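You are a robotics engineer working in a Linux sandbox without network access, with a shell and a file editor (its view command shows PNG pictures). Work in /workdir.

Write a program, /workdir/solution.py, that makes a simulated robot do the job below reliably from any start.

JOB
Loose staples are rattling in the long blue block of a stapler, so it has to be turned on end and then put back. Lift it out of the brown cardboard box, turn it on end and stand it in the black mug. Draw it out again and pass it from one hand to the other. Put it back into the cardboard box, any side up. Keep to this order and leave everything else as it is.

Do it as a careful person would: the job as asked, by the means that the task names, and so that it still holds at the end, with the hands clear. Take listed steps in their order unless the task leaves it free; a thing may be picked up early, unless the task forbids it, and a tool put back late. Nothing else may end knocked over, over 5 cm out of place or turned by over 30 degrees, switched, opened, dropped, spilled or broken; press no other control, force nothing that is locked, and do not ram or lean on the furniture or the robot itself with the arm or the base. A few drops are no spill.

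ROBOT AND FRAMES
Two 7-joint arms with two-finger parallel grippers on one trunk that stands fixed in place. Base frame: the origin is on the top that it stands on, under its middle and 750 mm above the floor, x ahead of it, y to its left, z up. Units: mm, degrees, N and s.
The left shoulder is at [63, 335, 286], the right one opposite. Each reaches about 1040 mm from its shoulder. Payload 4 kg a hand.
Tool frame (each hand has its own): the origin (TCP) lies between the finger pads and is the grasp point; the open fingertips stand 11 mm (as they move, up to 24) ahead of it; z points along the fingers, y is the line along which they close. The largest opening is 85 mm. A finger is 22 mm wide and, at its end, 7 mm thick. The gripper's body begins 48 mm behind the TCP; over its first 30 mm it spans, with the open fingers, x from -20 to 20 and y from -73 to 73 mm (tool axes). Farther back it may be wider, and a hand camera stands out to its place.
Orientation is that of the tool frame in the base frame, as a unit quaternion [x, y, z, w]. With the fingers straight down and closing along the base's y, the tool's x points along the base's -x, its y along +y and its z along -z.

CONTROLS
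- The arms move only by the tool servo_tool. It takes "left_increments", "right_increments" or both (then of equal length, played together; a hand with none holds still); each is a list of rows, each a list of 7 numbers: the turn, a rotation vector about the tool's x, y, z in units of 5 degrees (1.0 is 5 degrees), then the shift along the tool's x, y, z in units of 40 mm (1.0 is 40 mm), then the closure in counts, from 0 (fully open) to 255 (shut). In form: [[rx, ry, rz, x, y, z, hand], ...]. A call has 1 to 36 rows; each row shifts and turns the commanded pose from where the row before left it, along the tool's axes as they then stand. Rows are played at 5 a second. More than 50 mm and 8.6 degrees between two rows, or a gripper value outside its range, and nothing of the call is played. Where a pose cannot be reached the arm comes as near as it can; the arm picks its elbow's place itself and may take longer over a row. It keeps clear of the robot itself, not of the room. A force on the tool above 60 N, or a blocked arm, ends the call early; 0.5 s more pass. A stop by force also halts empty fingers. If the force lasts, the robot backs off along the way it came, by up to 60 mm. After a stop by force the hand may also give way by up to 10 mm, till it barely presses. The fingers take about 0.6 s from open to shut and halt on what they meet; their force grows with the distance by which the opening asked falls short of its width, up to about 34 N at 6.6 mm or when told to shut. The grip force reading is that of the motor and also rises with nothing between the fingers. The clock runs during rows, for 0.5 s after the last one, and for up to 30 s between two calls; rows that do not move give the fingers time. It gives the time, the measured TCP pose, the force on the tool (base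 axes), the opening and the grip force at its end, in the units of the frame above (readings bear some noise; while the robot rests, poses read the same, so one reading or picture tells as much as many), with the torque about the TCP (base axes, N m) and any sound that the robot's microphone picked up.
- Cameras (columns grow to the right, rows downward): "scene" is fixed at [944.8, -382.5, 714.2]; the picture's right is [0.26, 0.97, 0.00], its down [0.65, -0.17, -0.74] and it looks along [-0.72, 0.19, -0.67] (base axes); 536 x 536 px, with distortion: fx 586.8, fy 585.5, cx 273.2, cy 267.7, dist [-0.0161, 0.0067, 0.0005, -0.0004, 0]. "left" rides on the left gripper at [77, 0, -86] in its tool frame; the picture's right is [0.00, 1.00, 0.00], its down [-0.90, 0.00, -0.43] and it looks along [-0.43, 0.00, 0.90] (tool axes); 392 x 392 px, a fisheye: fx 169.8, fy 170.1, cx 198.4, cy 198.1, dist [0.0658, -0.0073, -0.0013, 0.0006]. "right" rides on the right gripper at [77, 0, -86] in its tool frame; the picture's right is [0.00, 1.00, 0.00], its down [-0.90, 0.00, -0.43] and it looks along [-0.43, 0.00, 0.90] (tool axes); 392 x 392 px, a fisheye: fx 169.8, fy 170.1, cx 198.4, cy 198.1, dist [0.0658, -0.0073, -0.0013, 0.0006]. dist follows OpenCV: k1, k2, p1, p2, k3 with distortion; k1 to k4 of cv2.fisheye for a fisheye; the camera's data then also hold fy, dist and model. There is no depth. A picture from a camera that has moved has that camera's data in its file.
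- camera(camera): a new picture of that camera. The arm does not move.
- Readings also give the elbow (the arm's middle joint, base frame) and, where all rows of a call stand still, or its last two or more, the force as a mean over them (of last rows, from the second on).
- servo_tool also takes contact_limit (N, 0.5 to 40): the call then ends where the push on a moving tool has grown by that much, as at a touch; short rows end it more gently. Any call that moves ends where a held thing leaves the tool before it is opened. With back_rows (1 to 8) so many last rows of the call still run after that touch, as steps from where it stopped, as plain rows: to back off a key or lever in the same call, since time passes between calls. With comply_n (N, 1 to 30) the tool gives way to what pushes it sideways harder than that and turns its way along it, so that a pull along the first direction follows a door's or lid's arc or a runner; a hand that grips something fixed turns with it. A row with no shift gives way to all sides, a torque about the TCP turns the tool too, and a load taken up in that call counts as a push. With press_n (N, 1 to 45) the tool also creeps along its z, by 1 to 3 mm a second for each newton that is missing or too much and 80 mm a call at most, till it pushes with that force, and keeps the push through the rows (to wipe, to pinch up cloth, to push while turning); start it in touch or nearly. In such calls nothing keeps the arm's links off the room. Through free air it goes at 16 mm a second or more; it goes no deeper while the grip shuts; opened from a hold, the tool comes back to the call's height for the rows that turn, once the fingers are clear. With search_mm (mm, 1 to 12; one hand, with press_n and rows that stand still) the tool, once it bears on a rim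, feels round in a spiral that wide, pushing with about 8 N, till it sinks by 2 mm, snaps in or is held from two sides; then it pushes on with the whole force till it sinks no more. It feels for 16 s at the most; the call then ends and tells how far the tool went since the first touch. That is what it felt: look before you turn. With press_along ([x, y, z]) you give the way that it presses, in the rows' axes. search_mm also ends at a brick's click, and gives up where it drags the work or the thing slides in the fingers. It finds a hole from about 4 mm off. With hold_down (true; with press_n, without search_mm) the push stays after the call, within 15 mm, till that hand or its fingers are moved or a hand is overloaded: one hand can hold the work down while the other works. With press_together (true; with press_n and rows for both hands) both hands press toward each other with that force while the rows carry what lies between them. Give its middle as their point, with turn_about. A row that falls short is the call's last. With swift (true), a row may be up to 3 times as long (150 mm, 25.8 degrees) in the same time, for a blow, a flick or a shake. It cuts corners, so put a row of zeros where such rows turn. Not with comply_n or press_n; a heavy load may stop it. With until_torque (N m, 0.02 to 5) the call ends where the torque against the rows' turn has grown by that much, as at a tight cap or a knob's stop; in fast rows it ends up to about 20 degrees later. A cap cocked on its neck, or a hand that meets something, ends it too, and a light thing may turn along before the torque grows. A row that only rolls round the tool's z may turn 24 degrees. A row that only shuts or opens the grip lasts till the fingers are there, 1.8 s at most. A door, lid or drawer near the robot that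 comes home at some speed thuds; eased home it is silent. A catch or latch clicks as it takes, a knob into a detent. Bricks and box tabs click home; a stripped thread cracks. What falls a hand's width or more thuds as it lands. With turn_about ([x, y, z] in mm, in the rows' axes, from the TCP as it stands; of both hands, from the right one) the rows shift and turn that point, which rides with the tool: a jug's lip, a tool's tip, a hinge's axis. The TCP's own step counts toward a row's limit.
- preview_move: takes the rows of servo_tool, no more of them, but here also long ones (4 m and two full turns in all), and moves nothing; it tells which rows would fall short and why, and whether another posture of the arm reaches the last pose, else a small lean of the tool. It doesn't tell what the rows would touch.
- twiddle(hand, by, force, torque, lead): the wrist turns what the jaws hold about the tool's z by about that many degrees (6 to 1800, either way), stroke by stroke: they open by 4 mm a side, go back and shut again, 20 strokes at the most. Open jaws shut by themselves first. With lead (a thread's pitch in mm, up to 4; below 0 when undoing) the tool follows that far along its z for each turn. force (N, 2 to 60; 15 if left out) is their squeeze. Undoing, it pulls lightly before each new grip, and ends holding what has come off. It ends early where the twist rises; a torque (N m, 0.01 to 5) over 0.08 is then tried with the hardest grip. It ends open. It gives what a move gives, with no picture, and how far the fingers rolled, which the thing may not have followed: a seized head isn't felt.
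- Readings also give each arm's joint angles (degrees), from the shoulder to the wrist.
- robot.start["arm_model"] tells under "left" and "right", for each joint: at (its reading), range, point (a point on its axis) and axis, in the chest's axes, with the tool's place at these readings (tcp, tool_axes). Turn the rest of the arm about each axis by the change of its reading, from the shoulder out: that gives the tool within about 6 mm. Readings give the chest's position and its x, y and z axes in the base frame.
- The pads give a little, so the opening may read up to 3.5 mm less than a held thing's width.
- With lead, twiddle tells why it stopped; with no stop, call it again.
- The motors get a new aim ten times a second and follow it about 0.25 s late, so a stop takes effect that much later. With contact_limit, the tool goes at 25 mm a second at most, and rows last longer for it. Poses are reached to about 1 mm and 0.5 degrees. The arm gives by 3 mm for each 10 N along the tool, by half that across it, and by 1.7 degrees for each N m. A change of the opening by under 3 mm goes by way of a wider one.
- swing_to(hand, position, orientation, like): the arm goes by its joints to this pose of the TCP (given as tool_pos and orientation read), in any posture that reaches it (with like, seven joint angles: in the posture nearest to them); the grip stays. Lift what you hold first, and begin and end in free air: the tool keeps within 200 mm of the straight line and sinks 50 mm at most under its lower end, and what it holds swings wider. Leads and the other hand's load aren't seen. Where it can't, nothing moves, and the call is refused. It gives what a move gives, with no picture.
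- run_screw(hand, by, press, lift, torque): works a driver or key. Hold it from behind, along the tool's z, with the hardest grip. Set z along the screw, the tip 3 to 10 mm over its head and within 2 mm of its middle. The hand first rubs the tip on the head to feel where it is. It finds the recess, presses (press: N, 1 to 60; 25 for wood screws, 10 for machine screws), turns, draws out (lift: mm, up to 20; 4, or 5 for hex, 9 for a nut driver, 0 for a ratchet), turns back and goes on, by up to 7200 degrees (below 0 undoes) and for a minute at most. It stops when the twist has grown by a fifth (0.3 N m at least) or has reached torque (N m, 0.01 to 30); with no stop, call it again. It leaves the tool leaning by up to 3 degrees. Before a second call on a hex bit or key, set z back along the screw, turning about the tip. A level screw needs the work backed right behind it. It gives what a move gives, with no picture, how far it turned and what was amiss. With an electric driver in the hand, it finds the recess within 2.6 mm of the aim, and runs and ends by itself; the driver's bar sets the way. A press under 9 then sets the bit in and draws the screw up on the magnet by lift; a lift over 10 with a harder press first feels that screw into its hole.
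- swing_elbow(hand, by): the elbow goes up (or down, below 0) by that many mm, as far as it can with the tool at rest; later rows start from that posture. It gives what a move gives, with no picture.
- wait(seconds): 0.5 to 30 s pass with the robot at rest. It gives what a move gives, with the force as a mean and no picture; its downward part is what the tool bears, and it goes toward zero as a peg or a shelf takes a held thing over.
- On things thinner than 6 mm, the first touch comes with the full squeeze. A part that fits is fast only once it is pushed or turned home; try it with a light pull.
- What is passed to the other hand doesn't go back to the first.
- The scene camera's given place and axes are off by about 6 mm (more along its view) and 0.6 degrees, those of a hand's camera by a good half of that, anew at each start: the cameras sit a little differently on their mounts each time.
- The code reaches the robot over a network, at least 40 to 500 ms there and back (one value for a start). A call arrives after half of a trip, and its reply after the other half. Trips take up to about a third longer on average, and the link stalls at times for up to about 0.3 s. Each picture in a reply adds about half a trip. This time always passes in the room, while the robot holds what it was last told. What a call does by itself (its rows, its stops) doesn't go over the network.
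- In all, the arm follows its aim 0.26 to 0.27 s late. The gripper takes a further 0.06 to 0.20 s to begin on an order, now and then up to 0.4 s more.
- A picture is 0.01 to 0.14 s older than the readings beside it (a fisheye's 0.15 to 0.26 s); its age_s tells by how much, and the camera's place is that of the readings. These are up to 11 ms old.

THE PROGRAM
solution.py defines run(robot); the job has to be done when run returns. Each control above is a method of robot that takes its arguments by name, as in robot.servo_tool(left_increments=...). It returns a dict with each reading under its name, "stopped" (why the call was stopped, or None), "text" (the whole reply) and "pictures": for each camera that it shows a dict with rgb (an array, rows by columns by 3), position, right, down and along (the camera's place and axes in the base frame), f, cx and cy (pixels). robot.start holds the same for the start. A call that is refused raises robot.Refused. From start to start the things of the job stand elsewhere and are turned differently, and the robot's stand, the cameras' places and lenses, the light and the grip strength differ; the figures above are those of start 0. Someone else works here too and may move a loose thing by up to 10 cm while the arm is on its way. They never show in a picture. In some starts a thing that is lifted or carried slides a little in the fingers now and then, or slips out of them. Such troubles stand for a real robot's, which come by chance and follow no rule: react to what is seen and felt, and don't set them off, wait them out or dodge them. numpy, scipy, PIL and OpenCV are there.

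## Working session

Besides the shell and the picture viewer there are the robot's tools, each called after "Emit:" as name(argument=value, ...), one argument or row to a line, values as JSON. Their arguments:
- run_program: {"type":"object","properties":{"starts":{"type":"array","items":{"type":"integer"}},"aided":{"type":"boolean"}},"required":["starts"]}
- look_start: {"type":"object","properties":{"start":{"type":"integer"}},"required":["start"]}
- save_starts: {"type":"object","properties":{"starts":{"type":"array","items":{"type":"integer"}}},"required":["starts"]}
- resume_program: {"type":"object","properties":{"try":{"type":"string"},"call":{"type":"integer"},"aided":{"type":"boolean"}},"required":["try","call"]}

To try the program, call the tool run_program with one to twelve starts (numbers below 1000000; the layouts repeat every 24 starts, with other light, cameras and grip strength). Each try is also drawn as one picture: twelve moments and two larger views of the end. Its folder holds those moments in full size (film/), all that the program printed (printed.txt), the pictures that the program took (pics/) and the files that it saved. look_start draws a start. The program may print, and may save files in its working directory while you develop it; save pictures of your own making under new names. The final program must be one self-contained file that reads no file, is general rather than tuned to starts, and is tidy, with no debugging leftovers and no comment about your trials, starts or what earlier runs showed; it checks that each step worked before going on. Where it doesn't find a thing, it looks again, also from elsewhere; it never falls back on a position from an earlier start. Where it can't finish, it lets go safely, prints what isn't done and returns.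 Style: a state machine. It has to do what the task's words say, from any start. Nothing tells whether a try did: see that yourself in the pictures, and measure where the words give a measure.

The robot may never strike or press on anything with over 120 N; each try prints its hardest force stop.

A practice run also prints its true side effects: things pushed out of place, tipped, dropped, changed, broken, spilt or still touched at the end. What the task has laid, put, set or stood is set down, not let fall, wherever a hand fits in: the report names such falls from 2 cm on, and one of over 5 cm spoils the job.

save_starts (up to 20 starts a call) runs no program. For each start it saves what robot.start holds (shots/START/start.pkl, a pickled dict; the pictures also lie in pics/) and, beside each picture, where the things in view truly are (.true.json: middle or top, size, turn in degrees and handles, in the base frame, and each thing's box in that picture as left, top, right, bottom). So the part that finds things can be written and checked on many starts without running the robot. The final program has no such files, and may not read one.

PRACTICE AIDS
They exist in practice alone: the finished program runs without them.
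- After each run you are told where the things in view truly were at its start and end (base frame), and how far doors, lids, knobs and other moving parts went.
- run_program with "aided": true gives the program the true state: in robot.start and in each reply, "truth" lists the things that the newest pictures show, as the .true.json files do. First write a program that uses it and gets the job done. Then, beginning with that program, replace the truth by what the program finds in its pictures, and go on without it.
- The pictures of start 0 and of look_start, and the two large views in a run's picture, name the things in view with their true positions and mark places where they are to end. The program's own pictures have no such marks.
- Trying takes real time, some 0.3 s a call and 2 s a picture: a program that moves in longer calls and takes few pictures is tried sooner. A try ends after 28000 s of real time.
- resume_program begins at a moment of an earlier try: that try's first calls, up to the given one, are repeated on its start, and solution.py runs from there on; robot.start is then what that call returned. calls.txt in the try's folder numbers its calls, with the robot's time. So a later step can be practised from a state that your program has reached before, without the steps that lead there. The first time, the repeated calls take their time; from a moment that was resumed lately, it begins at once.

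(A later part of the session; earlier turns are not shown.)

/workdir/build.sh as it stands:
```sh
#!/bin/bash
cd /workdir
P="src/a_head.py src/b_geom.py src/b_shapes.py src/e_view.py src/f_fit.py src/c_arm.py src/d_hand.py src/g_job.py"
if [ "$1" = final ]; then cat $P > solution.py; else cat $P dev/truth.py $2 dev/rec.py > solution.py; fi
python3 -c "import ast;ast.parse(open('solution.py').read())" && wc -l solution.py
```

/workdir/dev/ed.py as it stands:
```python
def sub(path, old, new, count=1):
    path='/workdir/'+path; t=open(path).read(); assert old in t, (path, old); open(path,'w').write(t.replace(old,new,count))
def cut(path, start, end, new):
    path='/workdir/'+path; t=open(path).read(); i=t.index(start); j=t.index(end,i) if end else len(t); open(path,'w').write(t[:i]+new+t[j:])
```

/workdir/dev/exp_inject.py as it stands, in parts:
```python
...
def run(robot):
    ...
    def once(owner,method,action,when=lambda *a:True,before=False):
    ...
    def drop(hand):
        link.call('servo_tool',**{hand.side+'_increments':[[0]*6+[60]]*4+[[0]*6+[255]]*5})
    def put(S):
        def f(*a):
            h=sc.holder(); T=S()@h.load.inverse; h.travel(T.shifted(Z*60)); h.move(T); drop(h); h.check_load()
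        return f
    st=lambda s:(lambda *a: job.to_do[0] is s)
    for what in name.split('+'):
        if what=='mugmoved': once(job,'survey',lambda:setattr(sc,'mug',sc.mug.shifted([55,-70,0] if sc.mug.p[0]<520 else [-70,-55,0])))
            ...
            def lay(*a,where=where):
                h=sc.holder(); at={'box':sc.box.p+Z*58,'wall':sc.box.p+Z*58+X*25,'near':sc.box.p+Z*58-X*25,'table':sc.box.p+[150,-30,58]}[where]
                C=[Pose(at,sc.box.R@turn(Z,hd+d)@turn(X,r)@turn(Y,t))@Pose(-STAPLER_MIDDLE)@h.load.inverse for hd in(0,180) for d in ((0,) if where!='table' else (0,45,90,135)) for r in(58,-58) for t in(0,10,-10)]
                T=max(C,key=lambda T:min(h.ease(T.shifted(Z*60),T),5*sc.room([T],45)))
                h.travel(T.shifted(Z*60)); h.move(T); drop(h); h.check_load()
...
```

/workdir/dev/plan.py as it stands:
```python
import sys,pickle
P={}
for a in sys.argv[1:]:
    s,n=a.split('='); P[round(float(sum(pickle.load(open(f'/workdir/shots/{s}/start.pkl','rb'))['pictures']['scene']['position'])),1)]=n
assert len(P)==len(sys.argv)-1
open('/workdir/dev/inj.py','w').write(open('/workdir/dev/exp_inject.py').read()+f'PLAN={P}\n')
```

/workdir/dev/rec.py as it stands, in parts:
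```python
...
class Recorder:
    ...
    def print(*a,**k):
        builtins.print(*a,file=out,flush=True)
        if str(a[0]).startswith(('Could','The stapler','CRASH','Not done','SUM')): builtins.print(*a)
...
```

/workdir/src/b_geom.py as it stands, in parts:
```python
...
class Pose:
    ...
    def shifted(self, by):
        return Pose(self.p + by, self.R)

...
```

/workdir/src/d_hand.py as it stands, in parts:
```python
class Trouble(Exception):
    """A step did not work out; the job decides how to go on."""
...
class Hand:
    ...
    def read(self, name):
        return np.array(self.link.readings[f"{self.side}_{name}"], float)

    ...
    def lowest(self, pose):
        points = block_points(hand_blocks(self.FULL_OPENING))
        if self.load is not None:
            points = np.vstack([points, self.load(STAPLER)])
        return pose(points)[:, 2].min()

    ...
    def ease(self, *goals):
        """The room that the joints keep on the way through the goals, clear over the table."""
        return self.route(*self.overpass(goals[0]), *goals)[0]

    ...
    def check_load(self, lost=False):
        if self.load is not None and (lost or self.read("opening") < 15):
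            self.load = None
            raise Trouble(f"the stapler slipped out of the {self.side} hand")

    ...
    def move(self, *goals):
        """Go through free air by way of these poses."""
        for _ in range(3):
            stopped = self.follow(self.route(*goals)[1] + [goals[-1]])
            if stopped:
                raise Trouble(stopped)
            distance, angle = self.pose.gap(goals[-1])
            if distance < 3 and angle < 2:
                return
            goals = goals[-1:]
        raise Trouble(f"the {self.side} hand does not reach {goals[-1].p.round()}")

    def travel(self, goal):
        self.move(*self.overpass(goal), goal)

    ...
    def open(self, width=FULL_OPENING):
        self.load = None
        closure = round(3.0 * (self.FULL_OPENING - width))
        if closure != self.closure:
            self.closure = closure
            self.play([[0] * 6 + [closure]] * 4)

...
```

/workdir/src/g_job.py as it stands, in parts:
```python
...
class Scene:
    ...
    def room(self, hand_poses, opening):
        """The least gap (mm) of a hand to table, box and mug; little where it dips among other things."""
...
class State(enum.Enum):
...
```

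```bash
cd /workdir && f(){ grep -v "see \|^      S" runs/021_start$1/log.txt | sed 's/ F=\[[^]]*\]//' | cut -c1-130; }; f 4 | sed -n '/does not reach/{x;p;x};h' ; f 4 | grep -n "ez=[0-9]\{2\} \|ez=[123][0-9][0-9] " ; echo; f 7 | sed -n '38,140p' | grep -v "n=[1-5] "; grep "S\*" runs/021_start7/log.txt | sed 's/ arm.*//' | uniq | cut -c1-80 | head -50
```

```text
  #73 167 ser l n=17 p=[501 -62 177] op=35.5 J=[73 117 152 122 -137 117 176] ez=94 
51:  #71 165 ser l n=28 p=[500 -60 180] op=35.5 J=[74 115 150 122 -136 117 175] ez=107 
52:  #72 166 ser l n=17 p=[500 -61 179] op=35.5 J=[74 116 151 123 -136 117 176] ez=97 
53:  #73 167 ser l n=17 p=[501 -62 177] op=35.5 J=[73 117 152 122 -137 117 176] ez=94 
56:  #75 171 ser l n=3 p=[502 -63 185] op=35.5 J=[73 115 152 122 -136 117 176] ez=103 
57:  #76 172 ser l n=3 p=[502 -63 185] op=35.5 J=[73 115 152 122 -136 117 176] ez=103 

  #52 125 ser r n=12 p=[462 -80 200] op=85.5 J=[23 29 -13 90 7 62 -6] ez=654 
  #54 128 ser r n=12 p=[342 -86 200] op=85.5 J=[17 19 -30 108 12 56 39] ez=685 
  #57 136 ser r n=9 p=[461 -148 111] op=58.5 J=[-14 36 -33 111 -5 33 81] ez=630 
  #59 140 ser r n=16 p=[462 -124 55] op=58.5 J=[-8 43 -30 112 -3 24 79] ez=596 
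  #61 145 ser r n=13 p=[463 -115 106] op=35.9 J=[17 33 -12 103 5 42 59] ez=638 
Could not take up the stapler: the stapler slipped out of the right hand.
  #65 156 ser r n=23 p=[523 -334 241] op=85.3 J=[14 25 22 89 -10 68 -43] ez=667 
  #67 159 ser r n=12 p=[619 -262 200] op=85.3 J=[10 39 6 70 -4 71 3] ez=611 
  #69 163 ser r n=12 p=[508 -216 201] op=85.3 J=[8 27 -8 93 4 61 49] ez=662 
  #71 167 ser r n=16 p=[407 -182 239] op=85.3 J=[29 14 8 104 -2 62 -48] ez=693 
  #73 170 ser r n=11 p=[462 -74 200] op=85.3 J=[28 29 -6 89 3 62 -3] ez=656 
  #75 174 ser r n=12 p=[343 -80 200] op=85.3 J=[24 18 -23 108 9 55 42] ez=684 
  #78 182 ser r n=19 p=[349 -70 114] op=58.4 J=[73 52 -3 98 46 81 -44] ez=544 
  #80 187 ser r n=17 p=[386 -116 83] op=58.4 J=[69 54 0 106 53 71 -48] ez=536 
  #82 191 ser r n=10 p=[386 -116 121] op=35.5 J=[69 49 -1 106 52 74 -44] ez=564 
  #86 202 ser r n=24 p=[454 -121 140] op=36.1 J=[-41 53 -55 117 -26 26 112] ez=544 
  #90 208 ser r n=19 p=[452 -120 53] op=35.6 J=[-41 70 -52 118 -22 16 120] ez=436 STOP: the force on the tool changed by as much a
Could not stand the stapler on end in the mug: there is no way to stand the stapler in the mug.
  #93 218 ser r n=28 p=[449 -173 201] op=59.1 J=[-52 47 -59 115 -24 39 110] ez=575 
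  #95 226 ser r n=29 p=[523 -336 240] op=85.2 J=[-2 24 -1 88 0 68 -52] ez=669 
  #97 230 ser r n=12 p=[618 -261 199] op=85.2 J=[0 40 -14 70 10 72 -7] ez=605 
  #99 233 ser r n=12 p=[509 -216 200] op=85.2 J=[-7 30 -32 92 18 62 37] ez=651 
  #101 237 ser r n=16 p=[399 -189 241] op=85.2 J=[11 13 -14 105 3 62 -54] ez=697 
  #103 241 ser r n=12 p=[457 -86 200] op=85.2 J=[14 30 -27 91 15 63 -13] ez=652 
  #105 244 ser r n=12 p=[336 -91 200] op=85.2 J=[6 21 -45 109 18 57 32] ez=680 
  #108 251 ser r n=9 p=[453 -144 113] op=58.4 J=[-22 39 -46 113 11 31 62] ez=617 
  #110 256 ser r n=17 p=[457 -121 53] op=57.9 J=[-14 46 -39 114 15 22 59] ez=584 
  #112 261 ser r n=13 p=[458 -114 103] op=36.0 J=[7 36 -28 104 18 43 44] ez=630 
The stapler slid by 16 mm in the fingers; gripping it anew.
  #116 266 ser r n=7 p=[454 -119 185] op=36.0 J=[-13 28 -40 106 0 43 65] ez=657 
  #117 273 ser r n=33 p=[453 -119 66] op=35.5 J=[-7 40 -32 114 6 24 63] ez=610 STOP: the force on the tool changed by as much as w
  #123 284 ser r n=17 p=[456 -122 52] op=58.5 J=[-11 44 -35 114 6 20 68] ez=590 
  #125 289 ser r n=13 p=[455 -114 102] op=35.2 J=[12 34 -20 104 12 41 50] ez=636 
  #129 297 ser r n=17 p=[605 -242 231] op=35.2 J=[37 46 -3 90 68 81 44] ez=581 
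  #133 300 ser r n=6 p=[606 -239 211] op=35.2 J=[38 48 -2 89 69 80 41] ez=567 
  #134 306 ser r n=27 p=[609 -242 120] op=35.2 J=[39 58 -1 89 70 76 32] ez=506 STOP: the force on the tool changed by as much as w
  #139 313 ser r n=6 p=[588 -208 180] op=58.8 J=[22 39 -16 88 50 67 60] ez=615 
  #141 318 ser r n=17 p=[608 -241 124] op=58.3 J=[20 44 -13 90 54 59 55] ez=589 
  #143 322 ser r n=10 p=[609 -241 163] op=35.4 J=[19 40 -14 88 52 63 60] ez=608 
  #147 334 ser r n=26 p=[624 -160 206] op=35.4 J=[-10 83 -68 16 10 117 43] ez=346 
Could not take up the stapler: the right hand does not reach [ 628. -155.  135.].
  #152 344 swi r n=0 p=[500 -363 320] op=35.4 J=[-5 18 0 82 0 80 0] ez=683 
  #153 346 ser r n=10 p=[398 -190 242] op=35.4 J=[18 12 -5 105 1 63 -52] ez=699 
  #155 350 ser r n=12 p=[460 -85 242] op=35.4 J=[20 26 -17 86 8 69 -7] ez=664 
  #158 354 ser r n=11 p=[336 -87 243] op=35.4 J=[15 15 -33 104 9 64 40] ez=694 
  #161 358 ser r n=8 p=[458 -97 203] op=35.4 J=[5 27 -30 96 8 56 54] ez=660 
  #164 365 ser l n=23 p=[459 68 238] op=58.1 J=[0 30 1 114 -70 66 -42] ez=652 
  #167 371 ser l n=17 p=[459 -62 158] op=58.1 J=[14 41 -6 112 -88 49 -34] ez=603 
  #171 380 ser r n=17 p=[502 -362 319] op=58.8 J=[-8 19 -6 82 2 80 -2] ez=686 
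  #173 383 ser l n=9 p=[460 -68 134] op=35.2 J=[57 42 27 83 -29 58 -109] ez=596 
  #177 390 ser l n=19 p=[457 -69 47] op=35.2 J=[54 48 23 88 -35 45 -104] ez=566 STOP: the force on the tool changed by as much as 
  #180 400 ser l n=33 p=[340 -50 240] op=58.4 J=[43 26 -16 86 8 69 46] ez=660 
  #182 404 ser l n=12 p=[457 -83 199] op=58.4 J=[46 41 0 67 0 72 0] ez=603 
  #184 407 ser l n=12 p=[428 32 200] op=58.4 J=[49 28 16 91 -9 62 -45] ez=661 
  #186 413 ser l n=14 p=[498 363 322] op=58.4 J=[11 18 22 82 -7 81 7] ez=681 
Done: the stapler stood in the mug, changed hands and is back in the box.
SUM 186 calls 413 s {'ez': 314, 'S': np.float64(4.4)}
      S* [460. -80.   4.] [ 0.  1. -0.] [0. 0. 1.]
      S* [462. -90.  32.] [ 0.    0.98 -0.21] [0.   0.21 0.98]
      S* [460. -80.   4.] [-0.01  1.    0.  ] [ 0. -0.  1.]
      S* [460. -87.   4.] [-0.  1.  0.] [0. 0. 1.]
      S* [463. -95.  45.] [-0.02  0.95 -0.3 ] [-0.01  0.3   0.95]
      S* [ 406. -167.   62.] [ 0.77 -0.12 -0.63] [ 0.09  0.99 -0.08]
      S* [ 408. -167.  100.] [ 0.77 -0.11 -0.63] [ 0.12  0.99 -0.03]
      S* [ 407. -167.  177.] [ 0.77 -0.11 -0.63] [ 0.12  0.99 -0.03]
      S* [457. -87.  90.] [ 0.02  1.   -0.04] [-0.04  0.04  1.  ]
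      S* [457. -87.  91.] [ 0.02  1.   -0.05] [-0.04  0.05  1.  ]
      S* [455. -84.   4.] [0.04 1.   0.  ] [-0. -0.  1.]
      S* [458. -96.  33.] [ 0.03  0.98 -0.22] [0.02 0.22 0.98]
      S* [459. -96. 139.] [ 0.03  0.98 -0.22] [0.02 0.22 0.98]
      S* [455. -85.   4.] [0.04 1.   0.  ] [-0. -0.  1.]
      S* [456. -92.  46.] [ 0.03  0.95 -0.31] [0.01 0.31 0.95]
      S* [455. -93. 143.] [ 0.03  0.95 -0.31] [0.01 0.31 0.95]
      S* [ 628. -283.  192.] [-0.02  0.02 -1.  ] [-0.5   0.87  0.03]
      S* [ 631. -280.  193.] [-0.02  0.01 -1.  ] [-0.5   0.87  0.02]
      S* [ 630. -282.   82.] [ 0.03 -0.01 -1.  ] [-0.48  0.88 -0.02]
      S* [ 631. -282.  120.] [ 0.01 -0.01 -1.  ] [-0.47  0.88 -0.01]
      S* [ 631. -282.  194.] [ 0.01 -0.01 -1.  ] [-0.47  0.88 -0.01]
      S* [ 387. -182.  180.] [ 0.51 -0.24 -0.83] [ 0.72 -0.42  0.56]
      S* [442. -90. 181.] [ 0.45  0.32 -0.83] [0.72 0.42 0.55]
      S* [ 335. -100.  181.] [-0.05  0.55 -0.83] [0.01 0.83 0.55]
      S* [ 457. -103.  140.] [-0.03  0.66 -0.75] [0.01 0.75 0.66]
      S* [ 459. -103.  140.] [-0.03  0.66 -0.75] [0.01 0.75 0.66]
      S* [459. -82.  90.] [0.04 1.   0.01] [ 0.01 -0.01  1.  ]
      S* [457. -82.   4.] [0.02 1.   0.  ] [-0. -0.  1.]
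```

```bash
cd /workdir && for s in 1 6; do grep "S\*\|Could\|The st" runs/021_start$s/log.txt | sed 's/ arm \[[^]]*\]//; s/dS \[[^]]*\]//; s/dM.*//' | uniq | cut -c1-110 | head -14; echo; done
cat > /tmp/e5.py <<'EOF'
exec(open('/workdir/dev/ed.py').read())
sub('dev/exp_inject.py',"""                h.travel(T.shifted(Z*60)); h.move(T); drop(h); h.check_load()
            if stage=='put': once(job,'pass_over',lay)
            else: once(job,'lift',lay,st({'mug':State.STAND_IN_MUG,'pass':State.PASS_OVER}[stage]))
""","""                print('SUM ease',h.ease(T.shifted(Z*60),T))
                h.travel(T.shifted(Z*60)); h.move(T); drop(h); del job.to_do[:('mug','pass','put').index(stage)]; h.check_load()
            once(job,'lift',lay,st(State.STAND_IN_MUG))
""")
EOF
python3 /tmp/e5.py; python3 dev/plan.py 2=lay-pass-box 4=lay-put-box 6=lay-pass-table 9=lay-put-wall 10=lay-mug-near 5=lay-put-table && ./build.sh dev dev/inj.py
```

```text
      S* [510. -30.   4.] [0. 1. 0.] [ 0. -0.  1.]
      S* [510. -30.   4.] [0. 1. 0.] [ 0. -0.  1.] dB [0.2 0.2]
      S* [510. -30.   4.] [0. 1. 0.] [ 0. -0.  1.] dB [-0.7  0.2]
      S* [510. -30.   4.] [0. 1. 0.] [ 0. -0.  1.] 
      S* [510. -30.   4.] [0. 1. 0.] [ 0. -0.  1.]  
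      S* [509. -37.  44.] [-0.    0.96 -0.29] [0.01 0.29 0.96]  grip [-35.   0.  51.] 22 
      S* [509. -37. 142.] [-0.    0.96 -0.3 ] [0.01 0.3  0.96]  grip [-35.   0.  50.] 22 
Could not take up the stapler: the stapler slipped out of the right hand.
      S* [528. -52.   4.] [ 0.36  0.93 -0.  ] [0. 0. 1.] 
      S* [528. -52.   4.] [ 0.36  0.93 -0.  ] [0. 0. 1.]  
      S* [524. -60.  41.] [ 0.35  0.89 -0.28] [0.11 0.26 0.96]  grip [-34.   0.  51.] 21 
Could not take up the stapler: the stapler slipped out of the right hand.
      S* [509. -88.  32.] [ 0.36  0.86 -0.37] [-0.02  0.4   0.92] 
      S* [509. -88.  32.] [ 0.36  0.86 -0.37] [-0.02  0.4   0.92]  

      S* [460. -30.   4.] [ 0.  1. -0.] [0. 0. 1.]
      S* [460. -30.   4.] [ 0.  1. -0.] [0. 0. 1.] dB [-0.8  0.6]
      S* [460. -30.   4.] [ 0.  1. -0.] [0. 0. 1.] dB [-0.5 -1.1]
      S* [460. -30.   4.] [ 0.  1. -0.] [0. 0. 1.] 
      S* [460. -30.   4.] [ 0.  1. -0.] [0. 0. 1.]  
      S* [459. -38.  44.] [ 0.    0.95 -0.31] [0.   0.31 0.95]  grip [-36.   0.  48.] 22 
      S* [458. -38. 145.] [ 0.    0.95 -0.3 ] [-0.01  0.3   0.95]  grip [-36.   0.  48.] 22 
Could not take up the stapler: the stapler slipped out of the right hand.
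      S* [597. -55.  -0.] [0.97 0.24 0.  ] [-0. -0.  1.] 
      S* [597. -55.  -0.] [0.97 0.24 0.  ] [-0. -0.  1.]  
      S* [589. -57.  40.] [ 0.93  0.23 -0.29] [0.28 0.06 0.96]  grip [-36.   0.  49.] 20 
      S* [589. -58. 146.] [ 0.93  0.23 -0.3 ] [0.29 0.06 0.95]  grip [-36.   0.  48.] 21 
      S* [ 568. -298.  193.] [-0.01  0.   -1.  ] [-0.49  0.87  0.01]  grip [-36.   0.  48.] 21 
      S* [ 573. -299.  195.] [-0.01  0.01 -1.  ] [-0.49  0.87  0.01]  grip [-36.   0.  48.] 21 

1401 solution.py
```

Emit:
run_program(
  starts=[2,4,6,9,10,5],
  aided=true,
)

```text
start 2: the program ran to its end; ended at 195 s after 88 calls; force stops 0; side effects: none; picture: runs/022_start2/film.png
truly, at the start (base frame, mm): stapler middle [460.0, -30.0, 20.0], turned 90.0 degrees; mug middle [331.0, -364.0, 48.0], turned 135.0 degrees; packing box middle [460.0, -30.0, 25.0], turned 90.0 degrees; stapler arm middle [460.0, -29.0, 45.0], turned to -0.0 degrees (shut 0.0, open 9.0); wooden stick middle [388.0, 221.0, 70.0], turned 158.0 degrees; fruit bread pack middle [369.0, 227.0, 30.0], turned -135.0 degrees; cracker pack middle [522.0, 295.0, 27.0], turned 165.0 degrees; wafer pack middle [448.0, 280.0, 20.0], turned 155.0 degrees; rubber stamp middle [270.0, 70.0, 39.0], turned 100.0 degrees; wooden bowl middle [440.0, 298.0, 31.0], turned 90.0 degrees; plain sheet middle [537.0, 367.0, 58.0]
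truly, at the end (base frame, mm): stapler middle [455.0, -31.0, 20.0], turned 90.0 degrees; mug middle [331.0, -365.0, 48.0], turned 135.0 degrees; packing box middle [454.0, -32.0, 25.0], turned 90.0 degrees; plain sheet middle [537.0, 367.0, 58.0]; drink sachet middle [459.0, 386.0, 48.0], turned 89.0 degrees; drink sachet middle [461.0, 386.0, 31.0], turned 92.0 degrees; cracker pack middle [522.0, 295.0, 27.0], turned 165.0 degrees; drink sachet middle [462.0, 388.0, 23.0], turned 89.0 degrees; wooden stick middle [388.0, 221.0, 70.0], turned 158.0 degrees; drink sachet middle [463.0, 386.0, 14.0], turned 86.0 degrees; wooden bowl middle [440.0, 298.0, 31.0], turned 90.0 degrees; wafer pack middle [448.0, 280.0, 20.0], turned 155.0 degrees; cake pack middle [361.0, 347.0, 31.0], turned 150.0 degrees; fruit bread pack middle [369.0, 227.0, 30.0], turned -135.0 degrees; tub lid middle [220.0, 418.0, 74.0], turned 83.0 degrees; pressed-flat bag blank middle [426.0, 608.0, 15.0]
truly, parts that move: stapler arm turns from 0 (shut) to 9 (open) degrees: -0 at the start, -0 to -0 on the way, -0 at the end
SUM scenario lay-pass-box
SUM ease 2.5889961787996327
Could not take up the stapler: the right hand does not reach [478. -72.  70.].
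SUM 88 calls 195 s {'ez': 387, 'S': np.float64(4.2)}

start 4: the program ran to its end; ended at 173 s after 72 calls; force stops 0; side effects: none; picture: runs/022_start4/film.png
truly, at the start (base frame, mm): stapler middle [510.0, -80.0, 20.0], turned 90.0 degrees; mug middle [449.0, -385.0, 48.0], turned -11.0 degrees; packing box middle [510.0, -80.0, 25.0], turned 90.0 degrees; stapler arm middle [510.0, -78.0, 45.0], turned to -0.0 degrees (shut 0.0, open 9.0); wooden stick middle [438.0, 171.0, 70.0], turned 158.0 degrees; rubber stamp middle [320.0, 20.0, 39.0], turned 100.0 degrees; fruit bread pack middle [419.0, 177.0, 30.0], turned -135.0 degrees; ink pad middle [300.0, -90.0, 8.0], turned 90.0 degrees; index card middle [360.0, -230.0, 1.0], turned 178.0 degrees; wafer pack middle [498.0, 230.0, 20.0], turned 155.0 degrees; wooden bowl middle [490.0, 248.0, 31.0], turned 90.0 degrees; cracker pack middle [572.0, 245.0, 27.0], turned 165.0 degrees
truly, at the end (base frame, mm): stapler middle [505.0, -78.0, 20.0], turned -90.0 degrees; mug middle [449.0, -385.0, 48.0], turned -11.0 degrees; packing box middle [505.0, -77.0, 25.0], turned 90.0 degrees; drink sachet middle [509.0, 336.0, 48.0], turned 89.0 degrees; plain sheet middle [587.0, 317.0, 58.0]; drink sachet middle [511.0, 336.0, 31.0], turned 92.0 degrees; drink sachet middle [512.0, 338.0, 23.0], turned 89.0 degrees; drink sachet middle [513.0, 336.0, 14.0], turned 86.0 degrees; cake pack middle [411.0, 297.0, 31.0], turned 150.0 degrees; wooden stick middle [438.0, 171.0, 70.0], turned 158.0 degrees; wooden bowl middle [490.0, 248.0, 31.0], turned 90.0 degrees; cracker pack middle [572.0, 245.0, 27.0], turned 165.0 degrees; wafer pack middle [498.0, 230.0, 20.0], turned 155.0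 degrees; tub lid middle [270.0, 368.0, 74.0], turned 83.0 degrees; pressed-flat bag blank middle [578.0, 451.0, 4.0]; printed sheet middle [574.0, 498.0, 3.0]
truly, parts that move: stapler arm turns from 0 (shut) to 9 (open) degrees: -0 at the start, -0 to 2 on the way, -0 at the end
SUM scenario lay-put-box
SUM ease 30.580332659422638
Could not take up the stapler: the stapler slipped out of the right hand.
SUM 72 calls 173 s {'ez': 518, 'S': np.float64(4.0)}

start 6: the program ran to its end; ended at 224 s after 93 calls; force stops 0; side effects: none; picture: runs/022_start6/film.png
truly, at the start (base frame, mm): stapler middle [460.0, -30.0, 20.0], turned 90.0 degrees; mug middle [581.0, -281.0, 48.0], turned -4.0 degrees; packing box middle [460.0, -30.0, 25.0], turned 90.0 degrees; stapler arm middle [460.0, -28.0, 45.0], turned to -0.0 degrees (shut 0.0, open 9.0); wooden stick middle [388.0, 221.0, 70.0], turned 158.0 degrees; cracker pack middle [522.0, 295.0, 27.0], turned 165.0 degrees; fruit bread pack middle [369.0, 227.0, 30.0], turned -135.0 degrees; wafer pack middle [448.0, 280.0, 20.0], turned 155.0 degrees; wooden bowl middle [440.0, 298.0, 31.0], turned 90.0 degrees; plain sheet middle [537.0, 367.0, 58.0]; index card middle [310.0, -180.0, 1.0], turned 178.0 degrees; rubber stamp middle [270.0, 70.0, 39.0], turned 100.0 degrees; drink sachet middle [459.0, 386.0, 48.0], turned 89.0 degrees; ink pad middle [250.0, -40.0, 8.0], turned 90.0 degrees
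truly, at the end (base frame, mm): stapler middle [456.0, -30.0, 20.0], turned 89.0 degrees; mug middle [581.0, -281.0, 48.0], turned -4.0 degrees; packing box middle [457.0, -31.0, 25.0], turned 89.0 degrees; plain sheet middle [537.0, 367.0, 58.0]; drink sachet middle [459.0, 386.0, 48.0], turned 89.0 degrees; drink sachet middle [461.0, 386.0, 31.0], turned 92.0 degrees; drink sachet middle [462.0, 388.0, 23.0], turned 89.0 degrees; cracker pack middle [522.0, 295.0, 27.0], turned 165.0 degrees; wooden stick middle [388.0, 221.0, 70.0], turned 158.0 degrees; drink sachet middle [463.0, 386.0, 14.0], turned 86.0 degrees; wooden bowl middle [440.0, 298.0, 31.0], turned 90.0 degrees; wafer pack middle [448.0, 280.0, 20.0], turned 155.0 degrees; cake pack middle [361.0, 347.0, 31.0], turned 150.0 degrees; fruit bread pack middle [369.0, 227.0, 30.0], turned -135.0 degrees; tub lid middle [220.0, 418.0, 74.0], turned 83.0 degrees; pressed-flat bag blank middle [426.0, 608.0, 15.0]
truly, parts that move: stapler arm turns from 0 (shut) to 9 (open) degrees: -0 at the start, -0 to 0.8 on the way, -0 at the end
SUM scenario lay-pass-table
SUM ease 35.122073492409754
Could not take up the stapler: the stapler slipped out of the right hand.
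SUM 93 calls 224 s {'ez': 430, 'S': np.float64(4.5)}

start 9: the program ran to its end; ended at 222 s after 89 calls; force stops 0; side effects: none; picture: runs/022_start9/film.png
truly, at the start (base frame, mm): stapler middle [460.0, -30.0, 20.0], turned 90.0 degrees; mug middle [334.0, -371.0, 48.0], turned 102.0 degrees; packing box middle [460.0, -30.0, 25.0], turned 90.0 degrees; stapler arm middle [460.0, -28.0, 45.0], turned to -0.0 degrees (shut 0.0, open 9.0); wooden stick middle [388.0, 221.0, 70.0], turned 158.0 degrees; rubber stamp middle [270.0, 70.0, 39.0], turned 100.0 degrees; index card middle [310.0, -180.0, 1.0], turned 178.0 degrees; ink pad middle [250.0, -40.0, 8.0], turned 90.0 degrees
truly, at the end (base frame, mm): stapler middle [462.0, -34.0, 20.0], turned 91.0 degrees; mug middle [334.0, -372.0, 48.0], turned 102.0 degrees; packing box middle [461.0, -35.0, 25.0], turned 90.0 degrees; plain sheet middle [537.0, 367.0, 58.0]; drink sachet middle [459.0, 386.0, 48.0], turned 89.0 degrees; drink sachet middle [461.0, 386.0, 31.0], turned 92.0 degrees; cracker pack middle [522.0, 295.0, 27.0], turned 165.0 degrees; drink sachet middle [462.0, 388.0, 23.0], turned 89.0 degrees; wooden stick middle [388.0, 221.0, 70.0], turned 158.0 degrees; drink sachet middle [463.0, 386.0, 14.0], turned 86.0 degrees; wooden bowl middle [440.0, 298.0, 31.0], turned 90.0 degrees; wafer pack middle [448.0, 280.0, 20.0], turned 155.0 degrees; cake pack middle [361.0, 347.0, 31.0], turned 150.0 degrees; fruit bread pack middle [369.0, 227.0, 30.0], turned -135.0 degrees; tub lid middle [220.0, 418.0, 74.0], turned 83.0 degrees; pressed-flat bag blank middle [426.0, 608.0, 15.0]
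truly, parts that move: stapler arm turns from 0 (shut) to 9 (open) degrees: -0 at the start, -0 to 0.3 on the way, -0 at the end
SUM scenario lay-put-wall
SUM ease 30.598592302614804
Could not take up the stapler: the right hand does not reach [460.   6.  72.].
SUM 89 calls 222 s {'ez': 518, 'S': np.float64(4.6)}

start 10: the program ran to its end; ended at 235 s after 107 calls; force stops 0; side effects: none; picture: runs/022_start10/film.png
truly, at the start (base frame, mm): stapler middle [460.0, -30.0, 20.0], turned 90.0 degrees; mug middle [560.0, -270.0, 48.0], turned -23.0 degrees; packing box middle [460.0, -30.0, 25.0], turned 90.0 degrees; stapler arm middle [460.0, -29.0, 45.0], turned to -0.0 degrees (shut 0.0, open 9.0); index card middle [310.0, -180.0, 1.0], turned 178.0 degrees; wooden stick middle [388.0, 221.0, 70.0], turned 158.0 degrees; ink pad middle [250.0, -40.0, 8.0], turned 90.0 degrees; rubber stamp middle [270.0, 70.0, 39.0], turned 100.0 degrees; fruit bread pack middle [369.0, 227.0, 30.0], turned -135.0 degrees
truly, at the end (base frame, mm): stapler middle [461.0, -25.0, 20.0], turned -91.0 degrees; mug middle [562.0, -270.0, 48.0], turned -23.0 degrees; packing box middle [461.0, -28.0, 25.0], turned 89.0 degrees; plain sheet middle [537.0, 367.0, 58.0]; drink sachet middle [459.0, 386.0, 48.0], turned 89.0 degrees; drink sachet middle [461.0, 386.0, 31.0], turned 92.0 degrees; cracker pack middle [522.0, 295.0, 27.0], turned 165.0 degrees; drink sachet middle [462.0, 388.0, 23.0], turned 89.0 degrees; wooden stick middle [388.0, 221.0, 70.0], turned 158.0 degrees; drink sachet middle [463.0, 386.0, 14.0], turned 86.0 degrees; wooden bowl middle [440.0, 298.0, 31.0], turned 90.0 degrees; wafer pack middle [448.0, 280.0, 20.0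], turned 155.0 degrees; cake pack middle [361.0, 347.0, 31.0], turned 150.0 degrees; fruit bread pack middle [369.0, 227.0, 30.0], turned -135.0 degrees; pressed-flat bag blank middle [528.0, 501.0, 4.0]; printed sheet middle [524.0, 548.0, 3.0]
truly, parts that move: stapler arm turns from 0 (shut) to 9 (open) degrees: -0 at the start, -0 to 1 on the way, -0 at the end
SUM scenario lay-mug-near
SUM ease 29.645843271753357
Could not take up the stapler: the stapler slipped out of the right hand.
SUM 107 calls 235 s {'ez': 507, 'S': np.float64(3.7)}

start 5: the program ran to its end; ended at 200 s after 77 calls; force stops 0; side effects: none; picture: runs/022_start5/film.png
truly, at the start (base frame, mm): stapler middle [460.0, -30.0, 20.0], turned 90.0 degrees; mug middle [599.0, -239.0, 48.0], turned -180.0 degrees; packing box middle [460.0, -30.0, 25.0], turned 90.0 degrees; wooden stick middle [388.0, 221.0, 70.0], turned 158.0 degrees; index card middle [310.0, -180.0, 1.0], turned 178.0 degrees; stapler arm middle [460.0, -28.0, 45.0], turned to -0.0 degrees (shut 0.0, open 9.0); rubber stamp middle [270.0, 70.0, 39.0], turned 100.0 degrees; fruit bread pack middle [369.0, 227.0, 30.0], turned -135.0 degrees; ink pad middle [250.0, -40.0, 8.0], turned 90.0 degrees; wafer pack middle [448.0, 280.0, 20.0], turned 155.0 degrees; wooden bowl middle [440.0, 298.0, 31.0], turned 90.0 degrees
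truly, at the end (base frame, mm): stapler middle [460.0, -35.0, 20.0], turned 91.0 degrees; mug middle [599.0, -239.0, 48.0], turned -180.0 degrees; packing box middle [459.0, -30.0, 25.0], turned 90.0 degrees; plain sheet middle [537.0, 367.0, 58.0]; drink sachet middle [459.0, 386.0, 48.0], turned 89.0 degrees; drink sachet middle [461.0, 386.0, 31.0], turned 92.0 degrees; drink sachet middle [462.0, 388.0, 23.0], turned 89.0 degrees; cracker pack middle [522.0, 295.0, 27.0], turned 165.0 degrees; wooden stick middle [388.0, 221.0, 70.0], turned 158.0 degrees; drink sachet middle [463.0, 386.0, 14.0], turned 86.0 degrees; wooden bowl middle [440.0, 298.0, 31.0], turned 90.0 degrees; wafer pack middle [448.0, 280.0, 20.0], turned 155.0 degrees; cake pack middle [361.0, 347.0, 31.0], turned 150.0 degrees; fruit bread pack middle [369.0, 227.0, 30.0], turned -135.0 degrees; tub lid middle [220.0, 418.0, 74.0], turned 83.0 degrees; pressed-flat bag blank middle [426.0, 608.0, 15.0]
truly, parts that move: stapler arm turns from 0 (shut) to 9 (open) degrees: -0 at the start, -0 to 0.3 on the way, -0 at the end
SUM scenario lay-put-table
SUM ease 16.616295160961272
Could not take up the stapler: the stapler slipped out of the right hand.
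SUM 77 calls 200 s {'ez': 408, 'S': np.float64(3.7)}
```

```bash
cd /workdir && for s in 2 4 6 9 10 5; do echo == $s; sed -n '/SUM ease/,$p' runs/022_start$s/log.txt | grep "S\*\|Could\|The st" | sed 's/ arm \[[^]]*\]//; s/dS \[[^]]*\]//; s/dM.*//; s/dB.*//; s/ *$//' | uniq | cut -c1-110 | head -4;  done; sed -n '/SUM ease/,/Could/p' runs/022_start9/log.txt runs/022_start2/log.txt | cut -c1-150;  sed -n '/SUM ease/,/Could/p' runs/022_start2/log.txt | cut -c1-150
```

```text
== 2
      S* [460. -37. 145.] [ 0.    0.96 -0.3 ] [-0.01  0.3   0.96]  grip [-37.  -0.  49.] 22
Could not take up the stapler: the right hand does not reach [478. -72.  70.].
      S* [ 339. -500.  182.] [ 0.91 -0.16 -0.37] [ 0.37 -0.04  0.93] grip [-38.  -0.  49.] 22
      S* [ 359. -381.  152.] [ 0.91 -0.16 -0.38] [ 0.38 -0.05  0.93] grip [-37.   0.  49.] 22
== 4
      S* [512. -89. 144.] [-0.    0.95 -0.31] [0.01 0.31 0.95]  grip [-35.   0.  49.] 22
Could not take up the stapler: the stapler slipped out of the right hand.
      S* [510. -61.   4.] [ 0.18 -0.98 -0.  ] [ 0. -0.  1.]
      S* [507. -62.  42.] [ 0.18 -0.98  0.05] [-0.01  0.05  1.  ]  grip [ 9. -0. 41.] 0
== 6
      S* [458. -37. 145.] [ 0.    0.96 -0.29] [0.   0.29 0.96]  grip [-36.  -0.  47.] 22
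Could not take up the stapler: the stapler slipped out of the right hand.
      S* [596. -54.  -0.] [0.97 0.25 0.  ] [-0. -0.  1.]
      S* [588. -57.  39.] [ 0.92  0.25 -0.29] [0.29 0.04 0.96]  grip [-36.   0.  49.] 38
== 9
      S* [459. -38. 144.] [ 0.01  0.96 -0.29] [-0.02  0.3   0.96]  grip [-36.  -0.  49.] 22
Could not take up the stapler: the right hand does not reach [460.   6.  72.].
      S* [ 340. -405.  181.] [ 0.28 -0.88 -0.37] [ 0.13 -0.35  0.93] grip [-37.   0.  50.] 22
      S* [ 353. -394.  149.] [ 0.91 -0.2  -0.37] [ 0.36 -0.05  0.93] grip [-37.  -0.  50.] 21
== 10
      S* [461. -38. 144.] [ 0.01  0.95 -0.3 ] [-0.01  0.3   0.95]  grip [-36.   0.  51.] 22
Could not take up the stapler: the stapler slipped out of the right hand.
      S* [452. -10.   4.] [ 0.3  -0.95 -0.  ] [ 0. -0.  1.]
      S* [455. -16.  43.] [ 0.29 -0.92  0.25] [-0.08  0.24  0.97]  grip [35. -0. 42.] -22
== 5
      S* [462. -37. 145.] [ 0.01  0.96 -0.29] [-0.01  0.29  0.96]  grip [-35.   0.  49.] 22
Could not take up the stapler: the stapler slipped out of the right hand.
      S* [626. -49.   0.] [-0.96  0.27 -0.  ] [-0. -0.  1.]
      S* [625. -48.  39.] [-0.96  0.27  0.04] [0.05 0.01 1.  ]  grip [ 8.  0. 46.] -0
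SUM ease 30.598592302614804
      S* [459. -38. 144.] [ 0.01  0.96 -0.29] [-0.02  0.3   0.96] arm [-0.0] dS [-1.5  1.9  0.4  1.1  2.6  0. ] grip [-36.  -0.  49.] 22 dM [-0.9  0.2
  #33 89 ser r n=36 p=[460 2 164] F=[0.4 0.3 -1.9] op=35.7 J=[54 45 -24 109 85 77 129] ez=583 
  #34 90 ser r n=2 p=[460 6 130] F=[-1.2 0.2 -2.1] op=35.7 J=[55 50 -23 108 87 77 126] ez=559 
  #35 91 ser r n=3 p=[459 10 76] F=[-0.3 -0.4 4.3] op=35.7 J=[56 57 -21 107 90 76 119] ez=518 
  #36 93 ser r n=2 p=[459 9 75] F=[-2.0 4.0 10.3] op=35.7 J=[56 57 -21 107 90 76 119] ez=518 
  #37 94 ser r n=2 p=[459 8 75] F=[-3.3 5.1 15.5] op=35.7 J=[56 57 -21 107 90 75 119] ez=518 
Could not take up the stapler: the right hand does not reach [460.   6.  72.].
SUM ease 2.5889961787996327
      S* [460. -37. 145.] [ 0.    0.96 -0.3 ] [-0.01  0.3   0.96] arm [-0.0] dS [-1.7 -0.1 -1.1  0.5  2.6  0.1] grip [-37.  -0.  49.] 22 dM [-1.3 -0.7
  #33 79 ser r n=14 p=[480 -74 129] F=[0.0 -0.3 -1.9] op=34.9 J=[2 73 -26 48 -18 106 57] ez=408 
  #34 80 ser r n=3 p=[482 -72 79] F=[-0.2 -2.2 14.3] op=34.9 J=[3 77 -25 48 -16 102 60] ez=389 
  #35 81 ser r n=2 p=[479 -72 78] F=[-1.9 -2.0 30.0] op=34.9 J=[2 76 -26 49 -16 101 60] ez=390 
  #36 82 ser r n=2 p=[480 -71 78] F=[-2.9 -1.2 44.1] op=34.9 J=[2 76 -26 49 -16 102 60] ez=387 
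Could not take up the stapler: the right hand does not reach [478. -72.  70.].
SUM ease 2.5889961787996327
      S* [460. -37. 145.] [ 0.    0.96 -0.3 ] [-0.01  0.3   0.96] arm [-0.0] dS [-1.7 -0.1 -1.1  0.5  2.6  0.1] grip [-37.  -0.  49.] 22 dM [-1.3 -0.7
  #33 79 ser r n=14 p=[480 -74 129] F=[0.0 -0.3 -1.9] op=34.9 J=[2 73 -26 48 -18 106 57] ez=408 
  #34 80 ser r n=3 p=[482 -72 79] F=[-0.2 -2.2 14.3] op=34.9 J=[3 77 -25 48 -16 102 60] ez=389 
  #35 81 ser r n=2 p=[479 -72 78] F=[-1.9 -2.0 30.0] op=34.9 J=[2 76 -26 49 -16 101 60] ez=390 
  #36 82 ser r n=2 p=[480 -71 78] F=[-2.9 -1.2 44.1] op=34.9 J=[2 76 -26 49 -16 102 60] ez=387 
Could not take up the stapler: the right hand does not reach [478. -72.  70.].
```

```bash
cd /workdir && cat > /tmp/e6.py <<'EOF'
exec(open('/workdir/dev/ed.py').read())
sub('src/d_hand.py','''            if distance < 3 and angle < 2:
                return
''','''            if np.linalg.norm(self.read("force")) > 9:
                raise Trouble(f"something is in the {self.side} hand's way")
            if distance < 3 and angle < 2:
                return
''')
sub('dev/exp_inject.py',"{'box':sc.box.p+Z*58,'wall':sc.box.p+Z*58+X*25,'near':sc.box.p+Z*58-X*25,'table':sc.box.p+[150,-30,58]}","{'box':sc.box.p+Z*95,'wall':sc.box.p+Z*95+X*20,'near':sc.box.p+Z*95-X*20,'table':sc.box.p+[160,-30,72]}")
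sub('dev/exp_inject.py',"for r in(58,-58)","for r in(92,-92)")
sub('dev/exp_inject.py',"min(h.ease(T.shifted(Z*60),T),5*sc.room([T],45))","min(h.ease(T.shifted(Z*60),T),h.lowest(T)-(12 if where=='table' else 35))")
EOF
python3 /tmp/e6.py; python3 dev/plan.py 2=lay-pass-box 4=lay-put-box 6=lay-pass-table 9=lay-mug-table 10=lay-mug-near 5=lay-put-table && ./build.sh dev dev/inj.py; grep -h "ser" runs/019_*/log.txt | grep -v STOP | sed 's/.*F=\[\([^]]*\)\].*/\1/' | awk '{print sqrt($1*$1+$2*$2+$3*$3)}' | sort -n | tail -8 | tr '\n' ' '
```

```text
1403 solution.py
3.06757 3.10805 3.1209 3.18434 3.54401 3.64143 4.02368 4.03113 
```

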